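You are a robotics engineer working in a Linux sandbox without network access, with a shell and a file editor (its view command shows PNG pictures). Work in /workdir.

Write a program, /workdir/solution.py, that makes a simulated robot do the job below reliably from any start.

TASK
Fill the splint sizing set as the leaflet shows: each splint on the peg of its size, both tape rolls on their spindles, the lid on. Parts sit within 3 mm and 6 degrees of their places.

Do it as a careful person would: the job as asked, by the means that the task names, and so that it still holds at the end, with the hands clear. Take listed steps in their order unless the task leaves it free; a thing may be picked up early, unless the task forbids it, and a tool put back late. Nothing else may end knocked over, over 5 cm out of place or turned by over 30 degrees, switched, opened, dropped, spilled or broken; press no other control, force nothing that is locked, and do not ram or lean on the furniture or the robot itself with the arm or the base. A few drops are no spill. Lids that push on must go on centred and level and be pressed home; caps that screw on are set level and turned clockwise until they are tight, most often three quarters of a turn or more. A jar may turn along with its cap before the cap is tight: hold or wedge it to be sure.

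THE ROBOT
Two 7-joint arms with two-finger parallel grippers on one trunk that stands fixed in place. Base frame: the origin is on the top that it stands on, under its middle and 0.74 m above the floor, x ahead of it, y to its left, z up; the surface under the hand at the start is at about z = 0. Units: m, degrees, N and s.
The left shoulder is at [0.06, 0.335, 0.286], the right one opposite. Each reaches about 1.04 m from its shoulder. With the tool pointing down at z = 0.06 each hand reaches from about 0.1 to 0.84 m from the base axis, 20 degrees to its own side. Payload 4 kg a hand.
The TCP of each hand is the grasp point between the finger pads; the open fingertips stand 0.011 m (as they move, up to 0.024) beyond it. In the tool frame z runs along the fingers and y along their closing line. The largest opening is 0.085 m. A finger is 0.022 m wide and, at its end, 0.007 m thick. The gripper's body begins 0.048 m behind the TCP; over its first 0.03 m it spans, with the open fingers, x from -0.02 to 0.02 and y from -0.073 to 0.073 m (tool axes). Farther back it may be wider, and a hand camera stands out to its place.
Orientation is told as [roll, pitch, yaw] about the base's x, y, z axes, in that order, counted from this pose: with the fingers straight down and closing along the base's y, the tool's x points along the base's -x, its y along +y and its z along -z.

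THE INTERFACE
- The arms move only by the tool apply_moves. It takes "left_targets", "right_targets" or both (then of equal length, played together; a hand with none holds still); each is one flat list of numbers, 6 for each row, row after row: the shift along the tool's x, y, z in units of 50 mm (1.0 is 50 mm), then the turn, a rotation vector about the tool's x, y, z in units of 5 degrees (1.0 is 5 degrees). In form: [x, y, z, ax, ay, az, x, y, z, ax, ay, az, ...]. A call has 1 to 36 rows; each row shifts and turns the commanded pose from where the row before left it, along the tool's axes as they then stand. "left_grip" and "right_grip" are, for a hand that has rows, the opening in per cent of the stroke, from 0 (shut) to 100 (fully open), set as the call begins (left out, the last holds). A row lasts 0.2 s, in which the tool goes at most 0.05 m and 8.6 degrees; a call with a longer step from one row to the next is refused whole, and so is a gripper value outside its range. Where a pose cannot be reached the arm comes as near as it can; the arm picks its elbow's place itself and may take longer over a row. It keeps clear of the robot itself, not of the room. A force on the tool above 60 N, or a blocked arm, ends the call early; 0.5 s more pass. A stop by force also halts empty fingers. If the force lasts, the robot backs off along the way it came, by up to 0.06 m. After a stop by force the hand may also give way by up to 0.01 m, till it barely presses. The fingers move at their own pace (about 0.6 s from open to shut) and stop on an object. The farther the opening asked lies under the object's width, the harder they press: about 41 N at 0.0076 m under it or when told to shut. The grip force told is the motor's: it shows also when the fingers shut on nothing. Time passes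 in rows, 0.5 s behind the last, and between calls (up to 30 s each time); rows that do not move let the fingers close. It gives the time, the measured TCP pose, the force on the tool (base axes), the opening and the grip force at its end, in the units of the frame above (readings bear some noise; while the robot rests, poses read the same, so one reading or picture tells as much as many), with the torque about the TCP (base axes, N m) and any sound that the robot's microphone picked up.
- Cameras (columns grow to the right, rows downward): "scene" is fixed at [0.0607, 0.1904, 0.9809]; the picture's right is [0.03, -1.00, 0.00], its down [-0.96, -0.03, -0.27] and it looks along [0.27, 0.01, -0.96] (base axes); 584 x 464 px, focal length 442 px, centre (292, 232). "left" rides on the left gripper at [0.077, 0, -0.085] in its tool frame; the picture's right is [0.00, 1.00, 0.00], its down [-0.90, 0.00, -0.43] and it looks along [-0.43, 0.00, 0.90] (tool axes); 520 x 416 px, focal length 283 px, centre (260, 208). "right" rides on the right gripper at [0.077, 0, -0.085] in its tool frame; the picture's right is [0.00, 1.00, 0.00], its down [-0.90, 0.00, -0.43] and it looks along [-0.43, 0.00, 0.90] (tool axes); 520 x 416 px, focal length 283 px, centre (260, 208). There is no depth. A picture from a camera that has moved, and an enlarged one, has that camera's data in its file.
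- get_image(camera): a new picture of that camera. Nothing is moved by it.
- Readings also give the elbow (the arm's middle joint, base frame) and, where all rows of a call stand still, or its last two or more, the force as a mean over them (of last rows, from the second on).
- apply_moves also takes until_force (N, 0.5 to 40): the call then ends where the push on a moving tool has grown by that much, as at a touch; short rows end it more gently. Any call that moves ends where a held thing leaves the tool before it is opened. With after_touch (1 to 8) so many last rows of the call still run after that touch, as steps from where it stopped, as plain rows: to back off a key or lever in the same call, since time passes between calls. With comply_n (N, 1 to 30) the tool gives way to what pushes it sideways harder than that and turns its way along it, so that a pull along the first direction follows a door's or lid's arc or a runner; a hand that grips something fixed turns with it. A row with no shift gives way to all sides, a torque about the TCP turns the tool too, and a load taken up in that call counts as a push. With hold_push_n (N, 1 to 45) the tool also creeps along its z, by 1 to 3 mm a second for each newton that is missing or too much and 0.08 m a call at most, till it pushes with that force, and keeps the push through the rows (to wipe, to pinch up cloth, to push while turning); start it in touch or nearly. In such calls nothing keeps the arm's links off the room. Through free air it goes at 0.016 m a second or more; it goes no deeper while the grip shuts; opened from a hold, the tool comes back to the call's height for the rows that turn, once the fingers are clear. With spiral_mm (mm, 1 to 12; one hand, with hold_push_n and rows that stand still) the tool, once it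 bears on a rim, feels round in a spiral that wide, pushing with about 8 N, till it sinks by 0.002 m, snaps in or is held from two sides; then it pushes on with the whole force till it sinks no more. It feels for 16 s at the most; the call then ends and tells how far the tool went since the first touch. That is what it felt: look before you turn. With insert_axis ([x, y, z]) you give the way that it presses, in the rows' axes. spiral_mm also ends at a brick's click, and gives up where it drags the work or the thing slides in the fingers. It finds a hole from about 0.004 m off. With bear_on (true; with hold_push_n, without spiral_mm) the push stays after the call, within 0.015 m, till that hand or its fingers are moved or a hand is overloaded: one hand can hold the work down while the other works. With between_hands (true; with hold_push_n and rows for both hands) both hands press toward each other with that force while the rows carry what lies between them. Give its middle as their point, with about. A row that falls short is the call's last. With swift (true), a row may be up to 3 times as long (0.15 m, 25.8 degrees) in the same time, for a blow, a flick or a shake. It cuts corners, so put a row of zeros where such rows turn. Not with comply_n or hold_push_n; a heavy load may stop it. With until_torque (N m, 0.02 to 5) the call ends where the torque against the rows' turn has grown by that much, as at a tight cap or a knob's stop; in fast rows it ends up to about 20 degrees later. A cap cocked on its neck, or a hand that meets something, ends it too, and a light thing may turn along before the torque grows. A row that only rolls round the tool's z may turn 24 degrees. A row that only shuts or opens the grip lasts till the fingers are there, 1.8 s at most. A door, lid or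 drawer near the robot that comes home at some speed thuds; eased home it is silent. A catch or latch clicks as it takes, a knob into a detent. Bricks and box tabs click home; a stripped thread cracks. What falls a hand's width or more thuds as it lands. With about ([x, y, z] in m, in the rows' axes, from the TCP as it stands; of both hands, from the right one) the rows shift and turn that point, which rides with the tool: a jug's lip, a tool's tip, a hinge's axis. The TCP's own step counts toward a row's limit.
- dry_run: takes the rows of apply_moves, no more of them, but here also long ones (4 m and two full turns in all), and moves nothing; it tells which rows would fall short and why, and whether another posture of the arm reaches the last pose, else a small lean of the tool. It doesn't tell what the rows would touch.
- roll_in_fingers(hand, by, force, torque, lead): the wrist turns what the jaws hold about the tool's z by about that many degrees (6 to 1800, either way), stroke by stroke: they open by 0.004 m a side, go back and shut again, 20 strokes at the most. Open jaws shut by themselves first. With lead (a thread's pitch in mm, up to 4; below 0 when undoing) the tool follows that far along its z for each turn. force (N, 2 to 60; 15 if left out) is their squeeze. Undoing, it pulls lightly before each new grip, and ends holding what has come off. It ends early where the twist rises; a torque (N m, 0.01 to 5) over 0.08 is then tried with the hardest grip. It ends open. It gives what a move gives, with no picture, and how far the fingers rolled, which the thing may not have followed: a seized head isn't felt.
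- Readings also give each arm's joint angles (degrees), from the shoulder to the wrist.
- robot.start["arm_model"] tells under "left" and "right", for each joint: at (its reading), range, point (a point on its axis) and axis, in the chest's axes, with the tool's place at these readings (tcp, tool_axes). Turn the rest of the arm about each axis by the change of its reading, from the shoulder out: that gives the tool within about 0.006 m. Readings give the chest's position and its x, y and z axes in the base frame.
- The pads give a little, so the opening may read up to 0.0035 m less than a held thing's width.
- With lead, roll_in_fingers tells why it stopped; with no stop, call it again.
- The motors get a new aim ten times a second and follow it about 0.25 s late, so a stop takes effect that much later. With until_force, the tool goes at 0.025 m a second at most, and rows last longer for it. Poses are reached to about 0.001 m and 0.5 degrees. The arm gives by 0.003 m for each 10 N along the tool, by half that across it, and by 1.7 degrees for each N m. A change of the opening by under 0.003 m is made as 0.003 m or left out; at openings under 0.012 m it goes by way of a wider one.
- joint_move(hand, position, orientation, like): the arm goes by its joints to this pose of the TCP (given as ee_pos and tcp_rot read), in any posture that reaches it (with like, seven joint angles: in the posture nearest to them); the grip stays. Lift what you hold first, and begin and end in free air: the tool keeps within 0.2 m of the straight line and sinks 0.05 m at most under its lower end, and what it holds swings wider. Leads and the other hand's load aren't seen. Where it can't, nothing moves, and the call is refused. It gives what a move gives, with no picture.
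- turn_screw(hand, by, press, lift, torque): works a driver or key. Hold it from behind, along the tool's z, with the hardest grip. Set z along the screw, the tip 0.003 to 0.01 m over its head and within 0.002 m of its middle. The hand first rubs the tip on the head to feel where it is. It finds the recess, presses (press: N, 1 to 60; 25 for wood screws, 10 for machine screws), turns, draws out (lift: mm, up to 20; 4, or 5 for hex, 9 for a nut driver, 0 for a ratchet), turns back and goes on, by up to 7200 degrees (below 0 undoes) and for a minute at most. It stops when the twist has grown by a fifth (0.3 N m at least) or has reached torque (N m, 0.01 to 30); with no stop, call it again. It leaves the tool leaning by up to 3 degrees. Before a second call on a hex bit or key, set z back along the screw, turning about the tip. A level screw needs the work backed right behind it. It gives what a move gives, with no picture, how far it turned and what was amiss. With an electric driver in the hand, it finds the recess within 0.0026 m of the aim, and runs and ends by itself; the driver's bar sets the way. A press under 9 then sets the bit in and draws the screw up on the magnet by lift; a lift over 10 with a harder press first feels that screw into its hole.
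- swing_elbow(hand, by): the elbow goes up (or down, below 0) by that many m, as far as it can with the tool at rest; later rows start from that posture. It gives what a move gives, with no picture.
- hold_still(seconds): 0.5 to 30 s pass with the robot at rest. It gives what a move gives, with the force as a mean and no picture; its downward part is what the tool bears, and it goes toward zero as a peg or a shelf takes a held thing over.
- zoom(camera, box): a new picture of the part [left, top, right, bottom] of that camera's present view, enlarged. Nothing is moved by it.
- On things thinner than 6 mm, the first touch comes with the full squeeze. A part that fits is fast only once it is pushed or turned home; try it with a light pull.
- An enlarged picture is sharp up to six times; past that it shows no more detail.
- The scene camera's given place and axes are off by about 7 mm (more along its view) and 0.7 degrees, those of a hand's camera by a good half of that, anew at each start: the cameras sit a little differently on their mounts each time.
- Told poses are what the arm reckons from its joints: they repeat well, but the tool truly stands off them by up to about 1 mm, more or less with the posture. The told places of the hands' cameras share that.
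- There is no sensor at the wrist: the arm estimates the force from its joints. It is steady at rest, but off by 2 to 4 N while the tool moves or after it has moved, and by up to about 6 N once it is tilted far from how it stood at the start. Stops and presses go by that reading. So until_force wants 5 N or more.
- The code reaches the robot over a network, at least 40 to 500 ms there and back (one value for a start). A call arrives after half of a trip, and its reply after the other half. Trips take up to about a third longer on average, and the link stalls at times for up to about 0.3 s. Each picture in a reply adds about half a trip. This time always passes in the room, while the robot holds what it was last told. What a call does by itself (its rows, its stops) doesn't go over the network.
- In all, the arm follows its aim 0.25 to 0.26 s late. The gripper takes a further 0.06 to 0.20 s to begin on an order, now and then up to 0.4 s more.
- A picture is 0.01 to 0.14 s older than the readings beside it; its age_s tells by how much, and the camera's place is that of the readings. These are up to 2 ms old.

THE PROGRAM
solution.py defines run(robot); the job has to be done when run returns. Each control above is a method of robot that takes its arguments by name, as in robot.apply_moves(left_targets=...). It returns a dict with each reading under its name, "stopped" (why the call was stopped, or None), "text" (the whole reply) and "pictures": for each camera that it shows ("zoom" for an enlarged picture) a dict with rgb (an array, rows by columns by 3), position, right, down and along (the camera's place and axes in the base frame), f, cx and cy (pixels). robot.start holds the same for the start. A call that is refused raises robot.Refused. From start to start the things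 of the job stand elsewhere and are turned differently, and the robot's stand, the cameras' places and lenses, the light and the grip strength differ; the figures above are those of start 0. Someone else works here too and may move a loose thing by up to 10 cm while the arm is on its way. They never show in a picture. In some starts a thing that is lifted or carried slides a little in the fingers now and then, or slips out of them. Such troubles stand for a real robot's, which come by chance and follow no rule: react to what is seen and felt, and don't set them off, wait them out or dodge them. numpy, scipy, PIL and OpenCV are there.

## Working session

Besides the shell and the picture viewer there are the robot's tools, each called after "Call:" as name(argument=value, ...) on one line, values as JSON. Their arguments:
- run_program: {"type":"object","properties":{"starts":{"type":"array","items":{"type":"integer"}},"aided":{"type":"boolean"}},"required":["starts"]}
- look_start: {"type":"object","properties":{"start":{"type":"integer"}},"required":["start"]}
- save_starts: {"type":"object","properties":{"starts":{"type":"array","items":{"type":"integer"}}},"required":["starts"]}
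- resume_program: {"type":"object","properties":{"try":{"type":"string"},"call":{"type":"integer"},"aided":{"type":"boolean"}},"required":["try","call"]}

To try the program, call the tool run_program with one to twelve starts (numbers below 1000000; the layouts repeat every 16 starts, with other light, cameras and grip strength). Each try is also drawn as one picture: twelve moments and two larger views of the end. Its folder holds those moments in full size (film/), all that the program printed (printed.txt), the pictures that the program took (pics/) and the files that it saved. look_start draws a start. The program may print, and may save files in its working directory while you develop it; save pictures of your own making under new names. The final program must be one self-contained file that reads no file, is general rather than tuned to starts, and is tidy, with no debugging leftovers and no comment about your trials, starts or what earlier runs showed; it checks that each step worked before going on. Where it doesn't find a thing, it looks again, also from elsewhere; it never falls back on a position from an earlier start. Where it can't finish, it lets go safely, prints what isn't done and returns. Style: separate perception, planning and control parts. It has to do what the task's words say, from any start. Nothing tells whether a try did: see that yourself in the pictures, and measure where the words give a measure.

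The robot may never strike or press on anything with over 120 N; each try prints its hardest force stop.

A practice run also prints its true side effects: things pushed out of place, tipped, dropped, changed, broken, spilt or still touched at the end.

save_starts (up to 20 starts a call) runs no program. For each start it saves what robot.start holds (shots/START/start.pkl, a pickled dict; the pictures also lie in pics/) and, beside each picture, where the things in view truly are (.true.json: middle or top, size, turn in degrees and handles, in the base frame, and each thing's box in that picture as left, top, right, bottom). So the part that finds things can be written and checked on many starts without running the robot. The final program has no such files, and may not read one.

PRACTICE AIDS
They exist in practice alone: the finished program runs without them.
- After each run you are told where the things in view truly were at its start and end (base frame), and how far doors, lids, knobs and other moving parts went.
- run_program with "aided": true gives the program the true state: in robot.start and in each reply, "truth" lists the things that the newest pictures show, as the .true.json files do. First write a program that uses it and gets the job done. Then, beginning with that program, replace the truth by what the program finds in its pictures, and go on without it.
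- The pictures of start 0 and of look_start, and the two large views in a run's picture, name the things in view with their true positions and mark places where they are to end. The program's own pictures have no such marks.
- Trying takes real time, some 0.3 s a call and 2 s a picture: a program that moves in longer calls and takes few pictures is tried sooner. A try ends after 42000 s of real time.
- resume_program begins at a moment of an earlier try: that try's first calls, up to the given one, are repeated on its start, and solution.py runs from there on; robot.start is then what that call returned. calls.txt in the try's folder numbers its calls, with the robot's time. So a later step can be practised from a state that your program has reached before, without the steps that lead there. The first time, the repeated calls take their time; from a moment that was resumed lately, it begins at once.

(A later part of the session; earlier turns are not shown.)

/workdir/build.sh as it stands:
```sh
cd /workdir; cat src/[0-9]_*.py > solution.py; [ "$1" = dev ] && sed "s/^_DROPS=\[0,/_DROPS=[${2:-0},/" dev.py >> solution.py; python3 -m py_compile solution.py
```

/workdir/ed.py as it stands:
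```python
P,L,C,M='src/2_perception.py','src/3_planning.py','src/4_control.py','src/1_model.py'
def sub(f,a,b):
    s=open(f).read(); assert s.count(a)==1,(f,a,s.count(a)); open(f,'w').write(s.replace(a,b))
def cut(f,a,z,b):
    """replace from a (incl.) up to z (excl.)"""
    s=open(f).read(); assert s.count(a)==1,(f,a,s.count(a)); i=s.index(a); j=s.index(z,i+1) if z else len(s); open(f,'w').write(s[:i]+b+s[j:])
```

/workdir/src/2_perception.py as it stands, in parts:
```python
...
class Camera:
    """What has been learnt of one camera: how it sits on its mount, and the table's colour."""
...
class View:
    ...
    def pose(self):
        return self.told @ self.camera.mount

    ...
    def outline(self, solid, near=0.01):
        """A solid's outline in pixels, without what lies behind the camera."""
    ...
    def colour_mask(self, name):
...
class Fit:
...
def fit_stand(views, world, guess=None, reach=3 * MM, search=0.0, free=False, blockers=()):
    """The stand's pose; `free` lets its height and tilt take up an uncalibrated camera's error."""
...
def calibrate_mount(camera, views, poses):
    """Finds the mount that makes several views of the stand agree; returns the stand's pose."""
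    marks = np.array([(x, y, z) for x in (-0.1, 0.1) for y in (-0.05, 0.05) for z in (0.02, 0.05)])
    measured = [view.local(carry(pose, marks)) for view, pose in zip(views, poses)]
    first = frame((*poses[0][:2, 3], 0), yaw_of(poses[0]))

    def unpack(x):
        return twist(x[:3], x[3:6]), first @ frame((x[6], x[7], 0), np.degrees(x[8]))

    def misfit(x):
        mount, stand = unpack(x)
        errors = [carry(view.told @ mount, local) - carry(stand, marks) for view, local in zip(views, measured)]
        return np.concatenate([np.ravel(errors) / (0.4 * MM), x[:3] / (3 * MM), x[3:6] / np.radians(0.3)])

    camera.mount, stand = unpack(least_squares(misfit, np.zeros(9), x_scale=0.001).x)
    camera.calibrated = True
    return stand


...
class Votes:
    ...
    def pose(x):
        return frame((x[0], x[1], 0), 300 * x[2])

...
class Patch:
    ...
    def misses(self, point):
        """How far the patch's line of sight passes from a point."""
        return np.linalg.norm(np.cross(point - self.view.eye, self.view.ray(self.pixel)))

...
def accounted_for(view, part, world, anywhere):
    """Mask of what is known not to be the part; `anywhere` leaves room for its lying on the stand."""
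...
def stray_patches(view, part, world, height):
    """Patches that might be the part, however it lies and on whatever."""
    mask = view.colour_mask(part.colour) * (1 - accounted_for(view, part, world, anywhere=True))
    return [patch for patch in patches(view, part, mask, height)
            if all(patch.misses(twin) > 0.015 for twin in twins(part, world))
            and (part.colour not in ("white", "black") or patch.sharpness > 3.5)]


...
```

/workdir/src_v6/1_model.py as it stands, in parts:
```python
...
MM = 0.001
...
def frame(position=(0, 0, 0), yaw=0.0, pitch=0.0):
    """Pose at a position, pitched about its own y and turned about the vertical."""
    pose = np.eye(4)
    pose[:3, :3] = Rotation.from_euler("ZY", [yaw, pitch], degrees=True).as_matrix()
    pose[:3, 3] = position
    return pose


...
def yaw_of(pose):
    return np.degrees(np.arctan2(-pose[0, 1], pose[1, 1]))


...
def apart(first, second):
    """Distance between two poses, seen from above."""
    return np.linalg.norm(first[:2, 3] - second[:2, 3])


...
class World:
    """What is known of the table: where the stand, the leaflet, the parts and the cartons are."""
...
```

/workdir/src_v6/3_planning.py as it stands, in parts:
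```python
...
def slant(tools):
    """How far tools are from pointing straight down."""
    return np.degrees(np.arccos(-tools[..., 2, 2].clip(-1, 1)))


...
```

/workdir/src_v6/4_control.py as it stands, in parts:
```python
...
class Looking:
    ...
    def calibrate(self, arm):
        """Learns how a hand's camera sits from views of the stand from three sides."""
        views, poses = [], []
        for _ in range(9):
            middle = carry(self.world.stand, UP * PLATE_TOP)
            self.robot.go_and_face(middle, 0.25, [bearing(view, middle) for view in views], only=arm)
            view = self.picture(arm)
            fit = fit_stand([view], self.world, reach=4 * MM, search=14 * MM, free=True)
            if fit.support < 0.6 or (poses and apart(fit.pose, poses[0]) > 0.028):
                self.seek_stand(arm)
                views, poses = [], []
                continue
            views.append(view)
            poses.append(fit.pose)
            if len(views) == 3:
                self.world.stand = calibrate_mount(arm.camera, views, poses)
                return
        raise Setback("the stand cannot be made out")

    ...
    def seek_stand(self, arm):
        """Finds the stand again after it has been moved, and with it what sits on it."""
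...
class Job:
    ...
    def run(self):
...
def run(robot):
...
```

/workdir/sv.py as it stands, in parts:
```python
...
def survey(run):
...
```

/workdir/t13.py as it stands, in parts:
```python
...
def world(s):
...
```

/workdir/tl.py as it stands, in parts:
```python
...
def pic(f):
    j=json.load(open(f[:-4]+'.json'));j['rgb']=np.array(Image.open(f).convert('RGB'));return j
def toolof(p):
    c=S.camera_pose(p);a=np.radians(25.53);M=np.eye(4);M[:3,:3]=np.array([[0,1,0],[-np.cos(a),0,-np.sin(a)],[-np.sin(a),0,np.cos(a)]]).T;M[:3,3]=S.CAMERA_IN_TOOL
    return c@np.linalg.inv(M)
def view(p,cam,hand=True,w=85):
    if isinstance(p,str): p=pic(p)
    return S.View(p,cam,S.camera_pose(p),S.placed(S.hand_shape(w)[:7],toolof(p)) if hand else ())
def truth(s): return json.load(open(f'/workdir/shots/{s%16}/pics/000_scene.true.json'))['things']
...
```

```bash
cd /workdir; cat > e11.py <<'E'
from ed import *
sub(P,'''    """Finds the mount that makes several views of the stand agree; returns the stand's pose."""''',
'''    """Finds the mount that makes several views of the stand agree; returns the stand's pose, or None."""''')
sub(P,'''    camera.mount, stand = unpack(least_squares(misfit, np.zeros(9), x_scale=0.001).x)
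    camera.calibrated = True
''','''    best = least_squares(misfit, np.zeros(9), x_scale=0.001)
    if np.abs(best.fun[:-6]).max() > 8:
        return None
    camera.mount, stand = unpack(best.x)
    camera.calibrated = True
''')
sub(C,'''            fit = fit_stand([view], self.world, reach=4 * MM, search=14 * MM, free=True)
            if fit.support < 0.6 or (poses and apart(fit.pose, poses[0]) > 0.028):
                self.seek_stand(arm)
                views, poses = [], []
                continue
            views.append(view)
            poses.append(fit.pose)
            if len(views) == 3:
                self.world.stand = calibrate_mount(arm.camera, views, poses)
                return
''','''            fit = fit_stand([view], self.world, reach=4 * MM, search=25 * MM, free=True)
            if fit.support < 0.6:
                self.seek_stand(arm)
                views, poses = [], []
                continue
            views, poses = views[-2:] + [view], poses[-2:] + [fit.pose]
            if len(views) == 3 and (stand := calibrate_mount(arm.camera, views, poses)) is not None:
                self.world.stand = stand
                return
''')
E
python3 e11.py; sh build.sh; cat > t30.py <<'E'
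from tl import *
from multiprocessing import Pool
import scipy.optimize as O
def job(run):
    s=int(run.split('start')[1]); w=S.World()
    t=[t for t in truth(s) if t['name']=='sizing stand'][0]; w.stand=S.frame((*t['centre'][:2],0),t['yaw'])
    fs=sorted(glob.glob(f'runs/{run}/pics/*.png'),key=lambda f:int(os.path.basename(f).split('_')[0]))
    fs=[f for f in fs if not os.path.basename(f).startswith('000')][9:12]
    cam=S.Camera(); box=[]
    def ls(*a,**k): r=O.least_squares(*a,**k); box.append(abs(r.fun[:-6]).max()); return r
    S.least_squares=ls
    vs=[view(f,cam,w=60) for f in fs]; t0=time.process_time(); fits=[S.fit_stand([v],w,reach=.004,search=.025,free=True) for v in vs]
    S.calibrate_mount(cam,vs,[f.pose for f in fits]); return round(float(box[0]),1),round((time.process_time()-t0)/3,1)
runs=[os.path.basename(r) for r in sorted(glob.glob('runs/02[01347]_*'))]
with Pool(2) as P: print(P.map(job,runs))
E
python3 t30.py
```

```text
[(0.5, 0.5), (0.5, 0.5), (0.9, 0.5), (1.0, 0.6), (0.5, 0.6), (1.1, 0.6), (0.7, 0.5), (0.7, 0.5), (1.5, 0.6), (1.2, 0.5), (0.7, 0.5), (1.0, 0.6), (1.5, 0.6), (0.7, 0.6), (0.6, 0.5), (0.8, 0.5), (0.8, 0.5), (0.6, 0.5), (0.9, 0.5), (0.7, 0.6), (0.6, 0.5), (0.7, 0.5), (0.8, 0.5), (0.7, 0.5), (1.1, 0.5), (0.8, 0.5), (0.5, 0.6), (1.0, 0.5), (1.0, 0.6), (0.6, 0.6), (1.3, 0.5), (1.1, 0.5), (0.5, 0.6), (0.5, 0.6), (0.9, 0.6), (1.2, 0.6), (2.0, 0.5), (0.6, 0.6), (0.8, 0.6), (1.1, 0.6), (0.7, 0.6), (1.1, 0.5), (1.0, 0.6), (1.8, 0.6), (1.2, 0.6), (0.8, 0.5)]
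```

```bash
cd /workdir; python3 - <<'E'
from ed import *
sub(P,'''    if np.abs(best.fun[:-6]).max() > 8:
''','''    if np.abs(best.fun[:-6]).max() > 8:     # the stand has been moved between the views
''')
E
sh build.sh; python3 -c "
import json
for t in json.load(open('shots/0/pics/000_scene.true.json'))['things']:
    if 'lid' in t['name'] or 'stand' in t['name']: print(t)
"
```

```text
{'name': 'sizing stand', 'centre': [0.371, 0.224, 0.025], 'size': [0.256, 0.128, 0.05], 'yaw': -139.0, 'tilt': 0, 'foot_top_z': [0.0, 0.05], 'box': [231, 164, 341, 277]}
{'name': 'sizing set lid', 'centre': [0.46, 0.09, 0.047], 'size': [0.256, 0.128, 0.093], 'yaw': -134.0, 'tilt': 0, 'foot_top_z': [0.0, 0.093], 'box': [286, 121, 407, 241]}
```

View /workdir/runs/027_start107/film.png

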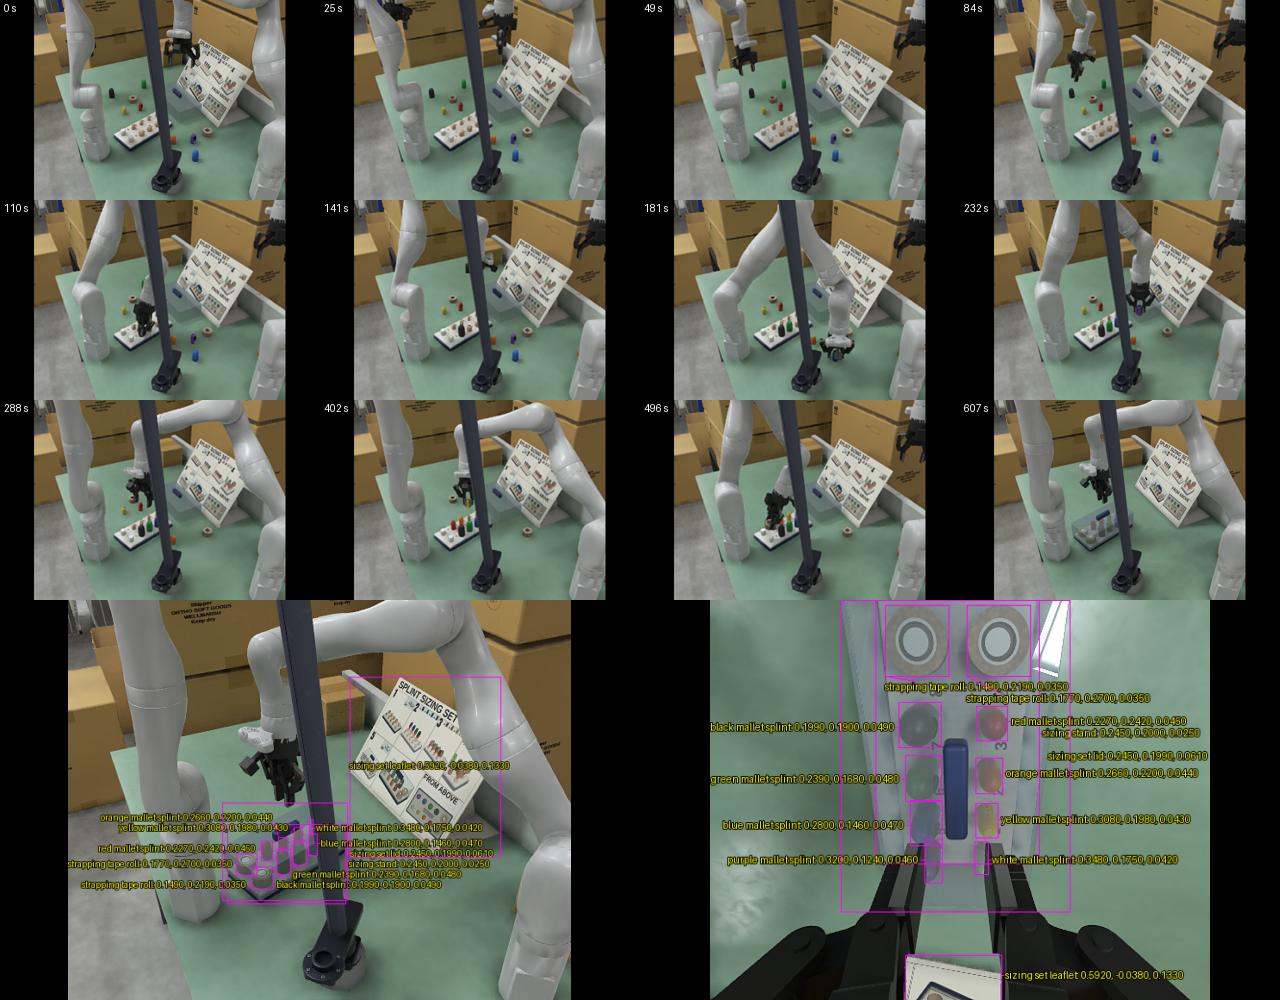

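Call:
run_program(starts=[102,112,113,114,115,116,117,118,119,120,121,122])

```text
start 102: the program ran to its end; ended at 543 s after 498 calls; force stops 0; side effects: none; picture: runs/028_start102/film.png
truly, at the start (base frame, m): sizing stand middle [0.31, 0.19, 0.025], turned -131.0 degrees; white mallet splint middle [0.562, 0.513, 0.02], turned 35.0 degrees; yellow mallet splint middle [0.113, 0.119, 0.021], turned 42.0 degrees; orange mallet splint middle [0.165, 0.255, 0.022], turned 73.0 degrees; red mallet splint middle [0.474, 0.408, 0.023], turned -70.0 degrees; purple mallet splint middle [0.333, -0.105, 0.024], turned -144.0 degrees; blue mallet splint middle [0.195, 0.06, 0.025], turned -149.0 degrees; green mallet splint middle [0.38, 0.47, 0.026], turned 93.0 degrees; black mallet splint middle [0.445, 0.356, 0.027], turned 162.0 degrees; strapping tape roll middle [0.289, 0.377, 0.013], turned 77.0 degrees; strapping tape roll middle [0.25, -0.004, 0.013], turned 5.0 degrees; sizing set lid middle [0.547, 0.181, 0.047], turned -135.0 degrees; sizing set leaflet middle [0.569, -0.065, 0.133], turned -136.0 degrees
truly, at the end (base frame, m): sizing stand middle [0.311, 0.19, 0.025], turned -131.0 degrees; white mallet splint middle [0.357, 0.285, 0.042], turned -132.0 degrees; yellow mallet splint middle [0.327, 0.25, 0.043], turned -131.0 degrees; orange mallet splint middle [0.296, 0.216, 0.044], turned -133.0 degrees; red mallet splint middle [0.266, 0.181, 0.045], turned -130.0 degrees; purple mallet splint middle [0.401, 0.246, 0.046], turned -130.0 degrees; blue mallet splint middle [0.37, 0.212, 0.047], turned -131.0 degrees; green mallet splint middle [0.339, 0.177, 0.048], turned -132.0 degrees; black mallet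 splint middle [0.309, 0.143, 0.049], turned -132.0 degrees; strapping tape roll middle [0.271, 0.102, 0.035], turned 102.0 degrees; strapping tape roll middle [0.228, 0.139, 0.035], turned -18.0 degrees; sizing set lid middle [0.311, 0.19, 0.061], turned -131.0 degrees; sizing set leaflet middle [0.569, -0.065, 0.133], turned -136.0 degrees; set sleeves carton middle [0.237, -0.414, 0.06], turned -133.0 degrees
The set is filled and closed.

start 112: the program ran to its end; ended at 762 s after 544 calls; force stops 0; side effects: none; picture: runs/028_start112/film.png
truly, at the start (base frame, m): sizing stand middle [0.371, 0.224, 0.025], turned -139.0 degrees; white mallet splint middle [0.537, 0.343, 0.02], turned 27.0 degrees; yellow mallet splint middle [0.176, 0.17, 0.021], turned -171.0 degrees; orange mallet splint middle [0.296, -0.019, 0.022], turned -175.0 degrees; red mallet splint middle [0.552, 0.254, 0.023], turned 103.0 degrees; purple mallet splint middle [0.212, 0.108, 0.024], turned 89.0 degrees; green mallet splint middle [0.496, 0.448, 0.026], turned -7.0 degrees; black mallet splint middle [0.273, 0.336, 0.027], turned -164.0 degrees; strapping tape roll middle [0.573, 0.48, 0.013], turned 120.0 degrees; strapping tape roll middle [0.166, 0.053, 0.013], turned 64.0 degrees; sizing set lid middle [0.46, 0.09, 0.047], turned -134.0 degrees; sizing set leaflet middle [0.593, -0.038, 0.133], turned -137.0 degrees
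truly, at the end (base frame, m): sizing stand middle [0.371, 0.224, 0.025], turned -139.0 degrees; white mallet splint middle [0.429, 0.312, 0.042], turned -141.0 degrees; yellow mallet splint middle [0.395, 0.282, 0.043], turned -139.0 degrees; orange mallet splint middle [0.36, 0.251, 0.044], turned -139.0 degrees; red mallet splint middle [0.326, 0.221, 0.045], turned -138.0 degrees; purple mallet splint middle [0.468, 0.268, 0.046], turned -138.0 degrees; blue mallet splint middle [0.433, 0.238, 0.047], turned -140.0 degrees; green mallet splint middle [0.399, 0.208, 0.048], turned -140.0 degrees; black mallet splint middle [0.364, 0.177, 0.049], turned -138.0 degrees; strapping tape roll middle [0.537, 0.342, 0.013], turned 91.0 degrees; strapping tape roll middle [0.282, 0.184, 0.035], turned 93.0 degrees; sizing set lid middle [0.46, 0.09, 0.047], turned -134.0 degrees; sizing set leaflet middle [0.593, -0.038, 0.133], turned -137.0 degrees; set sleeves carton middle [0.237, -0.414, 0.06], turned -133.0 degrees
blue splint (size 6): the right arm was stopped (stopped in row 4 (right hand): the held thing left the tool; the commanded pose is now the measured one)
tape roll 1: the left arm was stopped (stopped in row 6 (left hand): the held thing left the tool; the commanded pose is now the measured one)
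tape roll 1: there is no viewpoint to be had
tape roll 1: there is no viewpoint to be had
tape roll 1: there is no viewpoint to be had
tape roll 1: there is no viewpoint to be had
tape roll 1: there is no viewpoint to be had
tape roll 1: there is no viewpoint to be had
tape roll 1: there is no viewpoint to be had
tape roll 1: there is no viewpoint to be had
tape roll 1: there is no viewpoint to be had
tape roll 1: there is no viewpoint to be had
tape roll 1: there is no viewpoint to be had
tape roll 1: there is no viewpoint to be had
tape roll 1: there is no viewpoint to be had
tape roll 1: there is no viewpoint to be had
tape roll 1: there is no viewpoint to be had
tape roll 1: there is no viewpoint to be had
tape roll 1: there is no viewpoint to be had
tape roll 1: there is no viewpoint to be had
tape roll 1: there is no viewpoint to be had
tape roll 1: there is no viewpoint to be had
tape roll 1: there is no viewpoint to be had
tape roll 1: there is no viewpoint to be had
tape roll 1: there is no viewpoint to be had
tape roll 1: there is no viewpoint to be had
tape roll 1: there is no viewpoint to be had
tape roll 1: there is no viewpoint to be had
tape roll 1: there is no viewpoint to be had
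tape roll 1: there is no viewpoint to be had
tape roll 1: there is no viewpoint to be had
tape roll 1: there is no viewpoint to be had
tape roll 1: there is no viewpoint to be had
tape roll 1: there is no viewpoint to be had
tape roll 1: there is no viewpoint to be had
tape roll 1: there is no viewpoint to be had
tape roll 1: there is no viewpoint to be had
Not done: tape roll 1, lid

start 113: the program ran to its end; ended at 805 s after 687 calls; force stops 0; side effects: none; picture: runs/028_start113/film.png
truly, at the start (base frame, m): sizing stand middle [0.352, 0.202, 0.025], turned -136.0 degrees; white mallet splint middle [0.534, 0.37, 0.02], turned 12.0 degrees; yellow mallet splint middle [0.171, -0.081, 0.021], turned -123.0 degrees; orange mallet splint middle [0.131, 0.188, 0.022], turned -45.0 degrees; red mallet splint middle [0.394, 0.426, 0.023], turned 146.0 degrees; purple mallet splint middle [0.278, -0.03, 0.024], turned -79.0 degrees; blue mallet splint middle [0.219, 0.01, 0.025], turned -142.0 degrees; green mallet splint middle [0.48, 0.515, 0.026], turned 30.0 degrees; black mallet splint middle [0.313, 0.363, 0.027], turned 67.0 degrees; strapping tape roll middle [0.458, 0.35, 0.013], turned 155.0 degrees; strapping tape roll middle [0.256, 0.322, 0.013], turned 74.0 degrees; sizing set lid middle [0.467, 0.099, 0.047], turned -135.0 degrees; sizing set leaflet middle [0.585, -0.048, 0.133], turned -135.0 degrees
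truly, at the end (base frame, m): sizing stand middle [0.353, 0.202, 0.025], turned -136.0 degrees; white mallet splint middle [0.406, 0.293, 0.042], turned -136.0 degrees; yellow mallet splint middle [0.373, 0.262, 0.043], turned -135.0 degrees; orange mallet splint middle [0.34, 0.23, 0.044], turned -135.0 degrees; red mallet splint middle [0.308, 0.197, 0.045], turned -136.0 degrees; purple mallet splint middle [0.446, 0.252, 0.046], turned -135.0 degrees; blue mallet splint middle [0.414, 0.22, 0.047], turned -134.0 degrees; green mallet splint middle [0.38, 0.188, 0.048], turned -136.0 degrees; black mallet splint middle [0.348, 0.155, 0.049], turned -139.0 degrees; strapping tape roll middle [0.265, 0.158, 0.035], turned 163.0 degrees; strapping tape roll middle [0.306, 0.117, 0.035], turned 38.0 degrees; sizing set lid middle [0.353, 0.202, 0.061], turned -136.0 degrees; sizing set leaflet middle [0.585, -0.048, 0.133], turned -135.0 degrees; set sleeves carton middle [0.237, -0.414, 0.06], turned -133.0 degrees
black splint (size 8): the fingers met something at the black splint (size 8)
The set is filled and closed.

start 114: the program ran to its end; ended at 597 s after 534 calls; force stops 0; side effects: none; picture: runs/028_start114/film.png
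truly, at the start (base frame, m): sizing stand middle [0.325, 0.267, 0.025], turned 0.0 degrees; white mallet splint middle [0.545, 0.361, 0.02], turned 2.0 degrees; yellow mallet splint middle [0.077, 0.044, 0.021], turned 175.0 degrees; orange mallet splint middle [0.132, -0.026, 0.022], turned 51.0 degrees; red mallet splint middle [0.544, 0.302, 0.023], turned -53.0 degrees; purple mallet splint middle [0.188, 0.145, 0.024], turned 52.0 degrees; blue mallet splint middle [0.227, 0.045, 0.025], turned -130.0 degrees; green mallet splint middle [0.616, 0.252, 0.026], turned -163.0 degrees; black mallet splint middle [0.472, 0.474, 0.027], turned 26.0 degrees; strapping tape roll middle [0.639, 0.317, 0.013], turned 63.0 degrees; strapping tape roll middle [0.143, 0.065, 0.013], turned -13.0 degrees; sizing set lid middle [0.467, 0.099, 0.047], turned -135.0 degrees; sizing set leaflet middle [0.579, -0.042, 0.133], turned -135.0 degrees
truly, at the end (base frame, m): sizing stand middle [0.325, 0.267, 0.025], turned 0.0 degrees; white mallet splint middle [0.224, 0.238, 0.042], turned 0.0 degrees; yellow mallet splint middle [0.27, 0.239, 0.043], turned 0.0 degrees; orange mallet splint middle [0.315, 0.239, 0.044], turned 0.0 degrees; red mallet splint middle [0.361, 0.239, 0.045], turned 1.0 degrees; purple mallet splint middle [0.223, 0.297, 0.046], turned 0.0 degrees; blue mallet splint middle [0.269, 0.297, 0.047], turned 0.0 degrees; green mallet splint middle [0.315, 0.297, 0.048], turned 0.0 degrees; black mallet splint middle [0.361, 0.297, 0.049], turned 1.0 degrees; strapping tape roll middle [0.418, 0.238, 0.035], turned 42.0 degrees; strapping tape roll middle [0.418, 0.296, 0.035], turned 29.0 degrees; sizing set lid middle [0.325, 0.267, 0.061], turned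 -180.0 degrees; set sleeves carton middle [0.237, -0.414, 0.06], turned -133.0 degrees; sizing set leaflet middle [0.579, -0.042, 0.133], turned -135.0 degrees
tape roll 2: the fingers have missed the tape roll 2
The set is filled and closed.

start 115: the program ran to its end; ended at 745 s after 524 calls; force stops 0; side effects: none; picture: runs/028_start115/film.png
truly, at the start (base frame, m): sizing stand middle [0.214, -0.056, 0.025], turned -43.0 degrees; white mallet splint middle [0.05, 0.196, 0.02], turned 129.0 degrees; yellow mallet splint middle [0.328, -0.311, 0.021], turned 66.0 degrees; orange mallet splint middle [0.47, -0.062, 0.022], turned 30.0 degrees; red mallet splint middle [0.291, -0.225, 0.023], turned -70.0 degrees; purple mallet splint middle [0.373, -0.174, 0.024], turned 132.0 degrees; blue mallet splint middle [0.256, -0.269, 0.025], turned 119.0 degrees; green mallet splint middle [-0.012, 0.138, 0.026], turned 96.0 degrees; black mallet splint middle [0.039, -0.113, 0.027], turned -101.0 degrees; strapping tape roll middle [0.047, 0.101, 0.013], turned -106.0 degrees; strapping tape roll middle [0.176, -0.253, 0.013], turned -127.0 degrees; sizing set lid middle [0.332, 0.042, 0.047], turned -46.0 degrees; sizing set leaflet middle [0.5, 0.13, 0.133], turned -46.0 degrees
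truly, at the end (base frame, m): sizing stand middle [0.214, -0.055, 0.025], turned -43.0 degrees; white mallet splint middle [0.12, -0.007, 0.042], turned -43.0 degrees; yellow mallet splint middle [0.155, -0.038, 0.043], turned -43.0 degrees; orange mallet splint middle [0.188, -0.069, 0.044], turned -43.0 degrees; red mallet splint middle [0.222, -0.1, 0.045], turned -42.0 degrees; purple mallet splint middle [0.16, 0.036, 0.046], turned -42.0 degrees; blue mallet splint middle [0.193, 0.004, 0.047], turned -44.0 degrees; green mallet splint middle [0.228, -0.026, 0.048], turned -43.0 degrees; black mallet splint middle [0.261, -0.058, 0.049], turned -42.0 degrees; strapping tape roll middle [0.263, -0.139, 0.035], turned -131.0 degrees; strapping tape roll middle [0.302, -0.097, 0.035], turned -94.0 degrees; sizing set lid middle [0.215, -0.055, 0.061], turned -43.0 degrees; sizing set leaflet middle [0.5, 0.13, 0.133], turned -46.0 degrees
The set is filled and closed.

start 116: the program ran to its end; ended at 649 s after 491 calls; force stops 0; side effects: none; picture: runs/028_start116/film.png
truly, at the start (base frame, m): sizing stand middle [0.355, 0.211, 0.025], turned -135.0 degrees; white mallet splint middle [0.512, 0.311, 0.02], turned 78.0 degrees; yellow mallet splint middle [0.251, 0.091, 0.021], turned 131.0 degrees; orange mallet splint middle [0.156, 0.032, 0.022], turned -22.0 degrees; red mallet splint middle [0.239, 0.41, 0.023], turned -121.0 degrees; purple mallet splint middle [0.21, 0.22, 0.024], turned -51.0 degrees; blue mallet splint middle [0.145, 0.181, 0.025], turned 170.0 degrees; green mallet splint middle [0.651, 0.237, 0.026], turned -98.0 degrees; black mallet splint middle [0.31, 0.388, 0.027], turned 7.0 degrees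; strapping tape roll middle [0.463, 0.359, 0.013], turned -55.0 degrees; strapping tape roll middle [0.259, 0.332, 0.013], turned 179.0 degrees; sizing set lid middle [0.467, 0.099, 0.047], turned -135.0 degrees; sizing set leaflet middle [0.588, -0.04, 0.133], turned -133.0 degrees
truly, at the end (base frame, m): sizing stand middle [0.355, 0.211, 0.025], turned -135.0 degrees; white mallet splint middle [0.407, 0.302, 0.042], turned -135.0 degrees; yellow mallet splint middle [0.375, 0.271, 0.043], turned -135.0 degrees; orange mallet splint middle [0.343, 0.238, 0.044], turned -135.0 degrees; red mallet splint middle [0.31, 0.206, 0.045], turned -135.0 degrees; purple mallet splint middle [0.448, 0.261, 0.046], turned -134.0 degrees; blue mallet splint middle [0.416, 0.23, 0.047], turned -135.0 degrees; green mallet splint middle [0.384, 0.196, 0.048], turned -134.0 degrees; black mallet splint middle [0.351, 0.164, 0.049], turned -134.0 degrees; strapping tape roll middle [0.31, 0.125, 0.035], turned -112.0 degrees; strapping tape roll middle [0.27, 0.165, 0.035], turned 140.0 degrees; sizing set lid middle [0.356, 0.211, 0.061], turned -135.0 degrees; sizing set leaflet middle [0.588, -0.04, 0.133], turned -133.0 degrees
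The set is filled and closed.

start 117: the program ran to its end; ended at 642 s after 532 calls; force stops 0; side effects: none; picture: runs/028_start117/film.png
truly, at the start (base frame, m): sizing stand middle [0.37, 0.218, 0.025], turned -135.0 degrees; white mallet splint middle [0.655, 0.236, 0.02], turned -147.0 degrees; yellow mallet splint middle [0.219, 0.078, 0.021], turned 2.0 degrees; orange mallet splint middle [0.347, 0.007, 0.022], turned -93.0 degrees; red mallet splint middle [0.508, 0.36, 0.023], turned 1.0 degrees; purple mallet splint middle [0.068, 0.056, 0.024], turned -103.0 degrees; blue mallet splint middle [0.308, 0.327, 0.025], turned 27.0 degrees; green mallet splint middle [0.516, 0.451, 0.026], turned 53.0 degrees; black mallet splint middle [0.355, 0.528, 0.027], turned 33.0 degrees; strapping tape roll middle [0.586, 0.287, 0.013], turned 125.0 degrees; strapping tape roll middle [0.221, 0.236, 0.013], turned -56.0 degrees; sizing set lid middle [0.492, 0.125, 0.047], turned -133.0 degrees; sizing set leaflet middle [0.618, -0.011, 0.133], turned -137.0 degrees
truly, at the end (base frame, m): sizing stand middle [0.37, 0.218, 0.025], turned -135.0 degrees; white mallet splint middle [0.422, 0.309, 0.042], turned -136.0 degrees; yellow mallet splint middle [0.39, 0.278, 0.043], turned -135.0 degrees; orange mallet splint middle [0.358, 0.245, 0.044], turned -136.0 degrees; red mallet splint middle [0.324, 0.212, 0.045], turned -135.0 degrees; purple mallet splint middle [0.464, 0.269, 0.046], turned -135.0 degrees; blue mallet splint middle [0.43, 0.236, 0.047], turned -134.0 degrees; green mallet splint middle [0.398, 0.204, 0.048], turned -134.0 degrees; black mallet splint middle [0.366, 0.172, 0.049], turned -134.0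 degrees; strapping tape roll middle [0.284, 0.174, 0.035], turned 50.0 degrees; strapping tape roll middle [0.324, 0.132, 0.035], turned -77.0 degrees; sizing set lid middle [0.369, 0.218, 0.061], turned -136.0 degrees; sizing set leaflet middle [0.618, -0.011, 0.133], turned -137.0 degrees; set sleeves carton middle [0.237, -0.414, 0.06], turned -133.0 degrees
The set is filled and closed.

start 118: the program ran to its end; ended at 995 s after 667 calls; force stops 0; side effects: none; picture: runs/028_start118/film.png
truly, at the start (base frame, m): sizing stand middle [0.31, 0.19, 0.025], turned -131.0 degrees; white mallet splint middle [0.562, 0.513, 0.02], turned 35.0 degrees; yellow mallet splint middle [0.113, 0.119, 0.021], turned 42.0 degrees; orange mallet splint middle [0.165, 0.255, 0.022], turned 73.0 degrees; red mallet splint middle [0.474, 0.408, 0.023], turned -70.0 degrees; purple mallet splint middle [0.333, -0.105, 0.024], turned -144.0 degrees; blue mallet splint middle [0.195, 0.06, 0.025], turned -149.0 degrees; green mallet splint middle [0.38, 0.47, 0.026], turned 93.0 degrees; black mallet splint middle [0.445, 0.356, 0.027], turned 162.0 degrees; strapping tape roll middle [0.289, 0.377, 0.013], turned 77.0 degrees; strapping tape roll middle [0.25, -0.004, 0.013], turned 5.0 degrees; sizing set lid middle [0.547, 0.181, 0.047], turned -135.0 degrees; sizing set leaflet middle [0.569, -0.065, 0.133], turned -136.0 degrees
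truly, at the end (base frame, m): sizing stand middle [0.31, 0.19, 0.025], turned -131.0 degrees; white mallet splint middle [0.357, 0.285, 0.042], turned -132.0 degrees; yellow mallet splint middle [0.327, 0.251, 0.043], turned -131.0 degrees; orange mallet splint middle [0.296, 0.216, 0.044], turned -131.0 degrees; red mallet splint middle [0.266, 0.181, 0.045], turned -130.0 degrees; purple mallet splint middle [0.4, 0.247, 0.046], turned -131.0 degrees; blue mallet splint middle [0.37, 0.212, 0.047], turned -132.0 degrees; green mallet splint middle [0.339, 0.178, 0.048], turned -131.0 degrees; black mallet splint middle [0.31, 0.143, 0.049], turned -131.0 degrees; strapping tape roll middle [0.271, 0.101, 0.035], turned 89.0 degrees; strapping tape roll middle [0.227, 0.139, 0.035], turned -19.0 degrees; sizing set lid middle [0.31, 0.19, 0.061], turned -131.0 degrees; sizing set leaflet middle [0.569, -0.065, 0.133], turned -136.0 degrees; set sleeves carton middle [0.237, -0.414, 0.06], turned -133.0 degrees
green splint (size 7): the left arm was stopped (stopped in row 5 (left hand): the held thing left the tool; the commanded pose is now the measured one)
white splint (size 1): the left arm was stopped (stopped in row 13 (left hand): the held thing left the tool; the commanded pose is now the measured one)
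The set is filled and closed.

start 119: the program ran to its end; ended at 673 s after 482 calls; force stops 0; side effects: none; picture: runs/028_start119/film.png
truly, at the start (base frame, m): sizing stand middle [0.326, 0.27, 0.025], turned -137.0 degrees; white mallet splint middle [0.549, 0.357, 0.02], turned 28.0 degrees; yellow mallet splint middle [0.168, 0.339, 0.021], turned -27.0 degrees; orange mallet splint middle [0.039, 0.115, 0.022], turned -159.0 degrees; red mallet splint middle [0.552, 0.561, 0.023], turned -179.0 degrees; purple mallet splint middle [0.093, 0.216, 0.024], turned -75.0 degrees; blue mallet splint middle [0.263, -0.035, 0.025], turned -86.0 degrees; green mallet splint middle [0.511, 0.467, 0.026], turned 20.0 degrees; black mallet splint middle [0.601, 0.374, 0.027], turned -171.0 degrees; strapping tape roll middle [0.189, 0.44, 0.013], turned 63.0 degrees; strapping tape roll middle [0.209, 0.029, 0.013], turned -5.0 degrees; sizing set lid middle [0.434, 0.139, 0.047], turned -139.0 degrees; sizing set leaflet middle [0.546, -0.02, 0.133], turned -137.0 degrees
truly, at the end (base frame, m): sizing stand middle [0.326, 0.27, 0.025], turned -137.0 degrees; white mallet splint middle [0.381, 0.36, 0.042], turned -137.0 degrees; yellow mallet splint middle [0.348, 0.329, 0.043], turned -137.0 degrees; orange mallet splint middle [0.314, 0.297, 0.044], turned -136.0 degrees; red mallet splint middle [0.281, 0.265, 0.045], turned -138.0 degrees; purple mallet splint middle [0.42, 0.318, 0.046], turned -136.0 degrees; blue mallet splint middle [0.387, 0.286, 0.047], turned -137.0 degrees; green mallet splint middle [0.353, 0.254, 0.048], turned -137.0 degrees; black mallet splint middle [0.32, 0.223, 0.049], turned -138.0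 degrees; strapping tape roll middle [0.238, 0.227, 0.035], turned 70.0 degrees; strapping tape roll middle [0.278, 0.185, 0.035], turned -4.0 degrees; sizing set lid middle [0.326, 0.27, 0.061], turned -137.0 degrees; sizing set leaflet middle [0.546, -0.02, 0.133], turned -137.0 degrees
The set is filled and closed.

start 120: the program ran to its end; ended at 659 s after 525 calls; force stops 0; side effects: none; picture: runs/028_start120/film.png
truly, at the start (base frame, m): sizing stand middle [0.367, 0.232, 0.025], turned -137.0 degrees; white mallet splint middle [0.57, 0.272, 0.02], turned -145.0 degrees; yellow mallet splint middle [0.115, 0.04, 0.021], turned -5.0 degrees; orange mallet splint middle [0.254, 0.016, 0.022], turned -175.0 degrees; red mallet splint middle [0.424, 0.519, 0.023], turned -139.0 degrees; purple mallet splint middle [0.285, 0.056, 0.024], turned 12.0 degrees; blue mallet splint middle [0.155, 0.093, 0.025], turned 5.0 degrees; green mallet splint middle [0.61, 0.304, 0.026], turned 168.0 degrees; black mallet splint middle [0.352, 0.378, 0.027], turned -1.0 degrees; strapping tape roll middle [0.553, 0.355, 0.013], turned 168.0 degrees; strapping tape roll middle [0.201, -0.092, 0.013], turned 50.0 degrees; sizing set lid middle [0.463, 0.117, 0.047], turned -135.0 degrees; sizing set leaflet middle [0.609, -0.027, 0.133], turned -133.0 degrees
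truly, at the end (base frame, m): sizing stand middle [0.366, 0.231, 0.025], turned -137.0 degrees; white mallet splint middle [0.422, 0.321, 0.042], turned -137.0 degrees; yellow mallet splint middle [0.388, 0.289, 0.043], turned -138.0 degrees; orange mallet splint middle [0.355, 0.258, 0.044], turned -136.0 degrees; red mallet splint middle [0.321, 0.227, 0.045], turned -137.0 degrees; purple mallet splint middle [0.461, 0.278, 0.046], turned -136.0 degrees; blue mallet splint middle [0.427, 0.247, 0.047], turned -139.0 degrees; green mallet splint middle [0.394, 0.216, 0.048], turned -137.0 degrees; black mallet splint middle [0.36, 0.184, 0.049], turned -138.0 degrees; strapping tape roll middle [0.318, 0.146, 0.035], turned 157.0 degrees; strapping tape roll middle [0.278, 0.19, 0.035], turned 116.0 degrees; sizing set lid middle [0.366, 0.231, 0.061], turned -137.0 degrees; sizing set leaflet middle [0.609, -0.027, 0.133], turned -133.0 degrees; set sleeves carton middle [0.237, -0.414, 0.06], turned -133.0 degrees
The set is filled and closed.

start 121: the program ran to its end; ended at 643 s after 531 calls; force stops 0; side effects: none; picture: runs/028_start121/film.png
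truly, at the start (base frame, m): sizing stand middle [0.279, 0.314, 0.025], turned -57.0 degrees; white mallet splint middle [0.487, 0.359, 0.02], turned -21.0 degrees; yellow mallet splint middle [0.315, -0.036, 0.021], turned 120.0 degrees; orange mallet splint middle [0.084, 0.041, 0.022], turned 73.0 degrees; red mallet splint middle [0.424, 0.392, 0.023], turned 128.0 degrees; purple mallet splint middle [0.14, 0.208, 0.024], turned 13.0 degrees; blue mallet splint middle [0.123, -0.005, 0.025], turned -155.0 degrees; green mallet splint middle [0.613, 0.241, 0.026], turned -87.0 degrees; black mallet splint middle [0.549, 0.543, 0.027], turned 60.0 degrees; strapping tape roll middle [0.546, 0.288, 0.013], turned 81.0 degrees; strapping tape roll middle [0.217, 0.156, 0.013], turned -18.0 degrees; sizing set lid middle [0.413, 0.115, 0.047], turned -138.0 degrees; sizing set leaflet middle [0.599, -0.023, 0.133], turned -135.0 degrees
truly, at the end (base frame, m): sizing stand middle [0.28, 0.314, 0.025], turned -57.0 degrees; white mallet splint middle [0.2, 0.384, 0.042], turned -57.0 degrees; yellow mallet splint middle [0.226, 0.346, 0.043], turned -56.0 degrees; orange mallet splint middle [0.251, 0.308, 0.044], turned -58.0 degrees; red mallet splint middle [0.276, 0.268, 0.045], turned -58.0 degrees; purple mallet splint middle [0.249, 0.417, 0.046], turned -57.0 degrees; blue mallet splint middle [0.274, 0.378, 0.047], turned -56.0 degrees; green mallet splint middle [0.299, 0.339, 0.048], turned -56.0 degrees; black mallet splint middle [0.324, 0.3, 0.049], turned -58.0 degrees; strapping tape roll middle [0.306, 0.22, 0.035], turned 18.0 degrees; strapping tape roll middle [0.355, 0.253, 0.035], turned -63.0 degrees; sizing set lid middle [0.28,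 0.314, 0.061], turned -57.0 degrees; set sleeves carton middle [0.237, -0.414, 0.06], turned -133.0 degrees
The set is filled and closed.

start 122: the program ran to its end; ended at 749 s after 552 calls; force stops 0; side effects: none; picture: runs/028_start122/film.png
truly, at the start (base frame, m): sizing stand middle [0.336, 0.299, 0.025], turned 158.0 degrees; white mallet splint middle [0.62, 0.475, 0.02], turned -175.0 degrees; yellow mallet splint middle [0.088, 0.103, 0.021], turned -139.0 degrees; orange mallet splint middle [0.244, 0.098, 0.022], turned 43.0 degrees; red mallet splint middle [0.558, 0.293, 0.023], turned 30.0 degrees; purple mallet splint middle [0.178, 0.026, 0.024], turned 160.0 degrees; blue mallet splint middle [0.18, -0.043, 0.025], turned 9.0 degrees; green mallet splint middle [0.591, 0.249, 0.026], turned 128.0 degrees; black mallet splint middle [0.412, 0.457, 0.027], turned -46.0 degrees; strapping tape roll middle [0.497, 0.419, 0.013], turned 97.0 degrees; strapping tape roll middle [0.256, -0.025, 0.013], turned -161.0 degrees; sizing set lid middle [0.466, 0.112, 0.047], turned -134.0 degrees; sizing set leaflet middle [0.546, -0.083, 0.133], turned -133.0 degrees
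truly, at the end (base frame, m): sizing stand middle [0.336, 0.299, 0.025], turned 159.0 degrees; white mallet splint middle [0.442, 0.288, 0.042], turned 159.0 degrees; yellow mallet splint middle [0.398, 0.305, 0.043], turned 159.0 degrees; orange mallet splint middle [0.356, 0.321, 0.044], turned 158.0 degrees; red mallet splint middle [0.313, 0.338, 0.045], turned 157.0 degrees; purple mallet splint middle [0.421, 0.234, 0.046], turned 159.0 degrees; blue mallet splint middle [0.378, 0.251, 0.047], turned 159.0 degrees; green mallet splint middle [0.335, 0.268, 0.048], turned 162.0 degrees; black mallet splint middle [0.292, 0.284, 0.049], turned 160.0 degrees; strapping tape roll middle [0.24, 0.306, 0.035], turned 33.0 degrees; strapping tape roll middle [0.261, 0.36, 0.035], turned -57.0 degrees; sizing set lid middle [0.338, 0.299, 0.061], turned 159.0 degrees; set sleeves carton middle [0.237, -0.414, 0.06], turned -133.0 degrees; sizing set leaflet middle [0.546, -0.083, 0.133], turned -133.0 degrees
purple splint (size 5): the purple splint (size 5) has been moved
The set is filled and closed.
```

View /workdir/runs/028_start112/film.png

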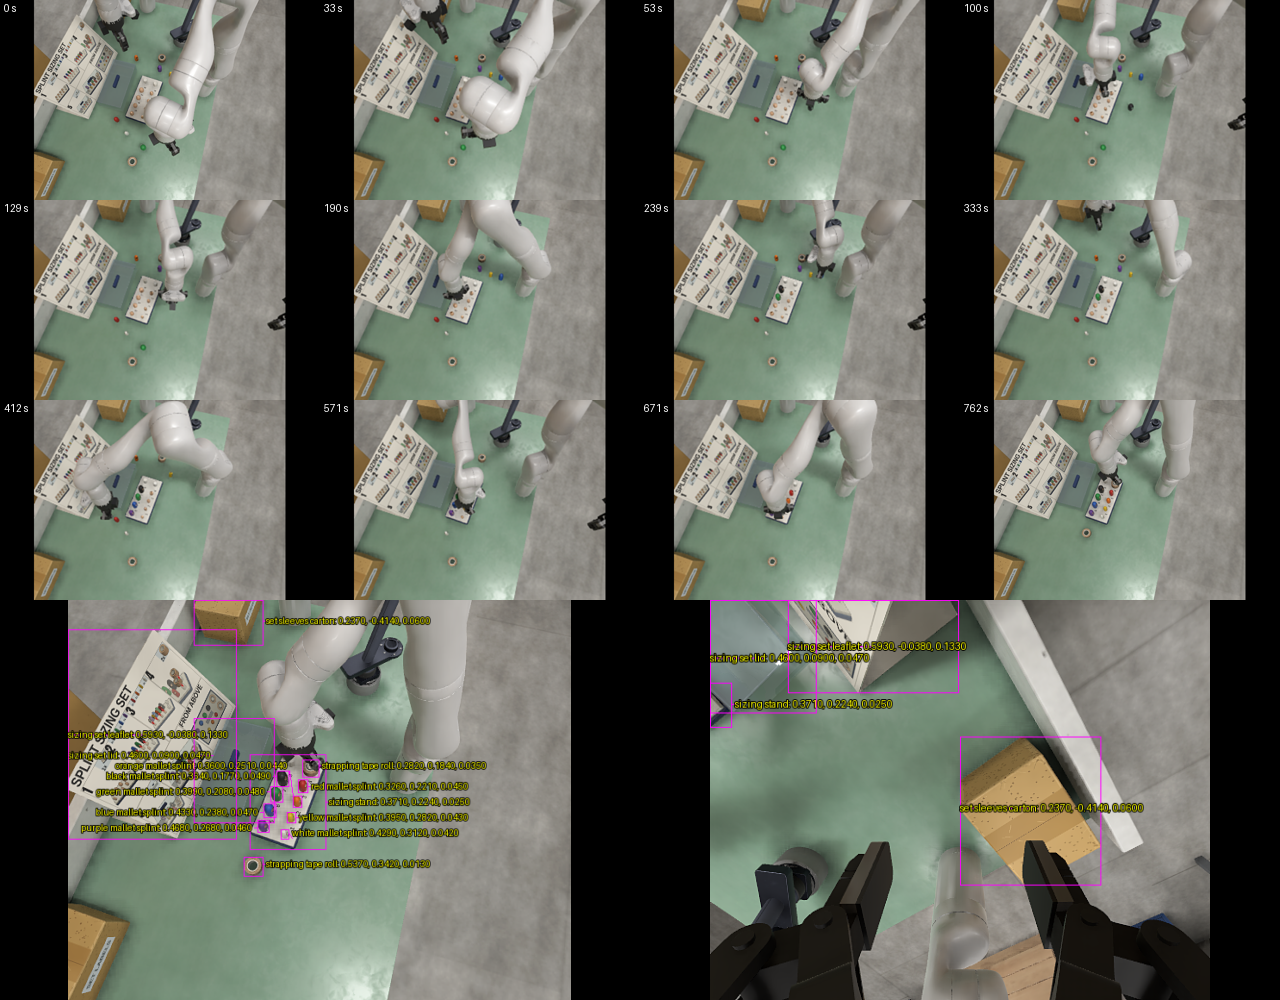

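```bash
cd /workdir; awk '$1>=455' runs/028_start112/calls.txt | awk '{printf "%s:%s:%s  ",$1,$2,$4}'; echo; python3 - <<'E'
from tl import *
run='028_start112'
fs=sorted(glob.glob(f'runs/{run}/pics/*.png'),key=lambda f:int(os.path.basename(f).split('_')[0]))
for f in fs[-34:]:
    p=pic(f)
    if 'zoom' not in f: t=toolof(p); print(os.path.basename(f),(t[:3,3]*1e3).round(),round(S.yaw_of(t)),round(S.slant(t)))
E
```

```text
455:646.1:apply_moves  456:647.3:hold_still  457:647.6:get_image  458:648.1:zoom  459:648.6:dry_run  460:651.4:apply_moves  461:652.6:hold_still  462:652.9:get_image  463:653.4:zoom  464:653.8:dry_run  465:654.8:apply_moves  466:660.0:apply_moves  467:661.1:apply_moves  468:662.4:hold_still  469:662.6:get_image  470:663.0:zoom  471:665.0:apply_moves  472:666.1:apply_moves  473:666.4:dry_run  474:667.6:apply_moves  475:668.9:hold_still  476:669.1:get_image  477:669.5:zoom  478:670.7:apply_moves  479:672.1:apply_moves  480:675.4:apply_moves  481:677.4:apply_moves  482:679.2:apply_moves  483:680.4:hold_still  484:680.7:get_image  485:681.2:zoom  486:681.6:dry_run  487:684.2:apply_moves  488:685.5:hold_still  489:685.7:get_image  490:686.2:zoom  491:686.9:dry_run  492:688.5:apply_moves  493:689.8:hold_still  494:690.0:get_image  495:690.4:zoom  496:690.9:dry_run  497:691.9:apply_moves  498:697.0:apply_moves  499:698.2:apply_moves  500:699.4:hold_still  501:699.7:get_image  502:700.1:zoom  503:702.0:apply_moves  504:703.2:apply_moves  505:703.5:dry_run  506:705.6:apply_moves  507:705.9:dry_run  508:707.2:apply_moves  509:708.7:hold_still  510:709.0:get_image  511:709.4:zoom  512:720.9:dry_run  513:724.5:apply_moves  514:725.7:hold_still  515:726.0:get_image  516:726.4:zoom  517:727.1:dry_run  518:729.5:apply_moves  519:731.8:joint_move  520:733.0:hold_still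  521:733.3:get_image  522:733.7:zoom  523:734.2:dry_run  524:735.1:apply_moves  525:740.3:apply_moves  526:741.5:apply_moves  527:742.7:hold_still  528:743.0:get_image  529:743.4:zoom  530:745.3:apply_moves  531:746.6:apply_moves  532:746.9:dry_run  533:748.9:apply_moves  534:750.1:hold_still  535:750.4:get_image  536:750.8:zoom  537:752.0:apply_moves  538:753.4:apply_moves  539:756.7:apply_moves  540:758.3:apply_moves  541:760.2:apply_moves  542:761.5:hold_still  543:761.7:get_image  544:762.2:zoom  
482_left.png [537. 344.  28.] -128 0
490_left.png [430. 315. 128.] 66 0
499_left.png [430. 315. 134.] 65 0
504_left.png [387. 357. 162.] 135 30
509_left.png [430. 316. 135.] 73 0
516_left.png [431. 315.  50.] 73 0
523_left.png [431. 315. 127.] 65 0
532_left.png [430. 315. 133.] 65 0
537_left.png [569. 489. 147.] 120 6
542_left.png [573. 485. 116.] 102 0
549_left.png [573. 484.  22.] 102 0
559_left.png [512. 295. 148.] 75 6
564_left.png [173.  58. 149.] 30 6
570_left.png [182.  49. 118.] -18 8
577_left.png [169.  53.  22.] -18 8
585_left.png [285. 185. 122.] 11 8
593_left.png [296. 188. 127.] 11 8
```

```bash
cd /workdir; cat > t31.py <<'E'
from tl import *
from sv import survey
import cv2
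run='028_start112'
w,views,votes=survey(run); cam=views[0].camera; cam.calibrated=True
w.stand=S.frame((.371,.224,0),-139)
for p in w.parts[:8]: p.seated=True
p=w.parts[8]; print([q.pose[:2,3] for q in w.parts[8:10]])
v=view(f'runs/{run}/pics/559_left.png',cam,w=60)
im=v.smooth.clip(0,255).astype(np.uint8).copy()
m=v.colour_mask('tape')*(1-S.accounted_for(v,p,w,True))
im2=im.copy(); im2[m>0]=(255,0,0)
for q in S.stray_patches(v,p,w,.0125):
    cv2.polylines(im2,[q.outline.astype(np.int32)],True,(255,255,0),1); print(q.point,q.misses(np.array([.517,.292,.0125])),q.sharpness)
z=pic(f'runs/{run}/pics/560_zoom.png')['rgb']
Image.fromarray(np.hstack([im,im2,z])).save('m.png')
E
python3 t31.py
```

```text
[array([0.5669, 0.486 ]), array([0.1617, 0.0542])]
[0.5354 0.3417 0.0125] 0.047001699902177764 11.495763640574856
[0.3882 0.2904 0.0125] 0.11764655213069686 30.211033287488956
[0.3493 0.2572 0.0125] 0.14811186205682308 32.722449836005
```

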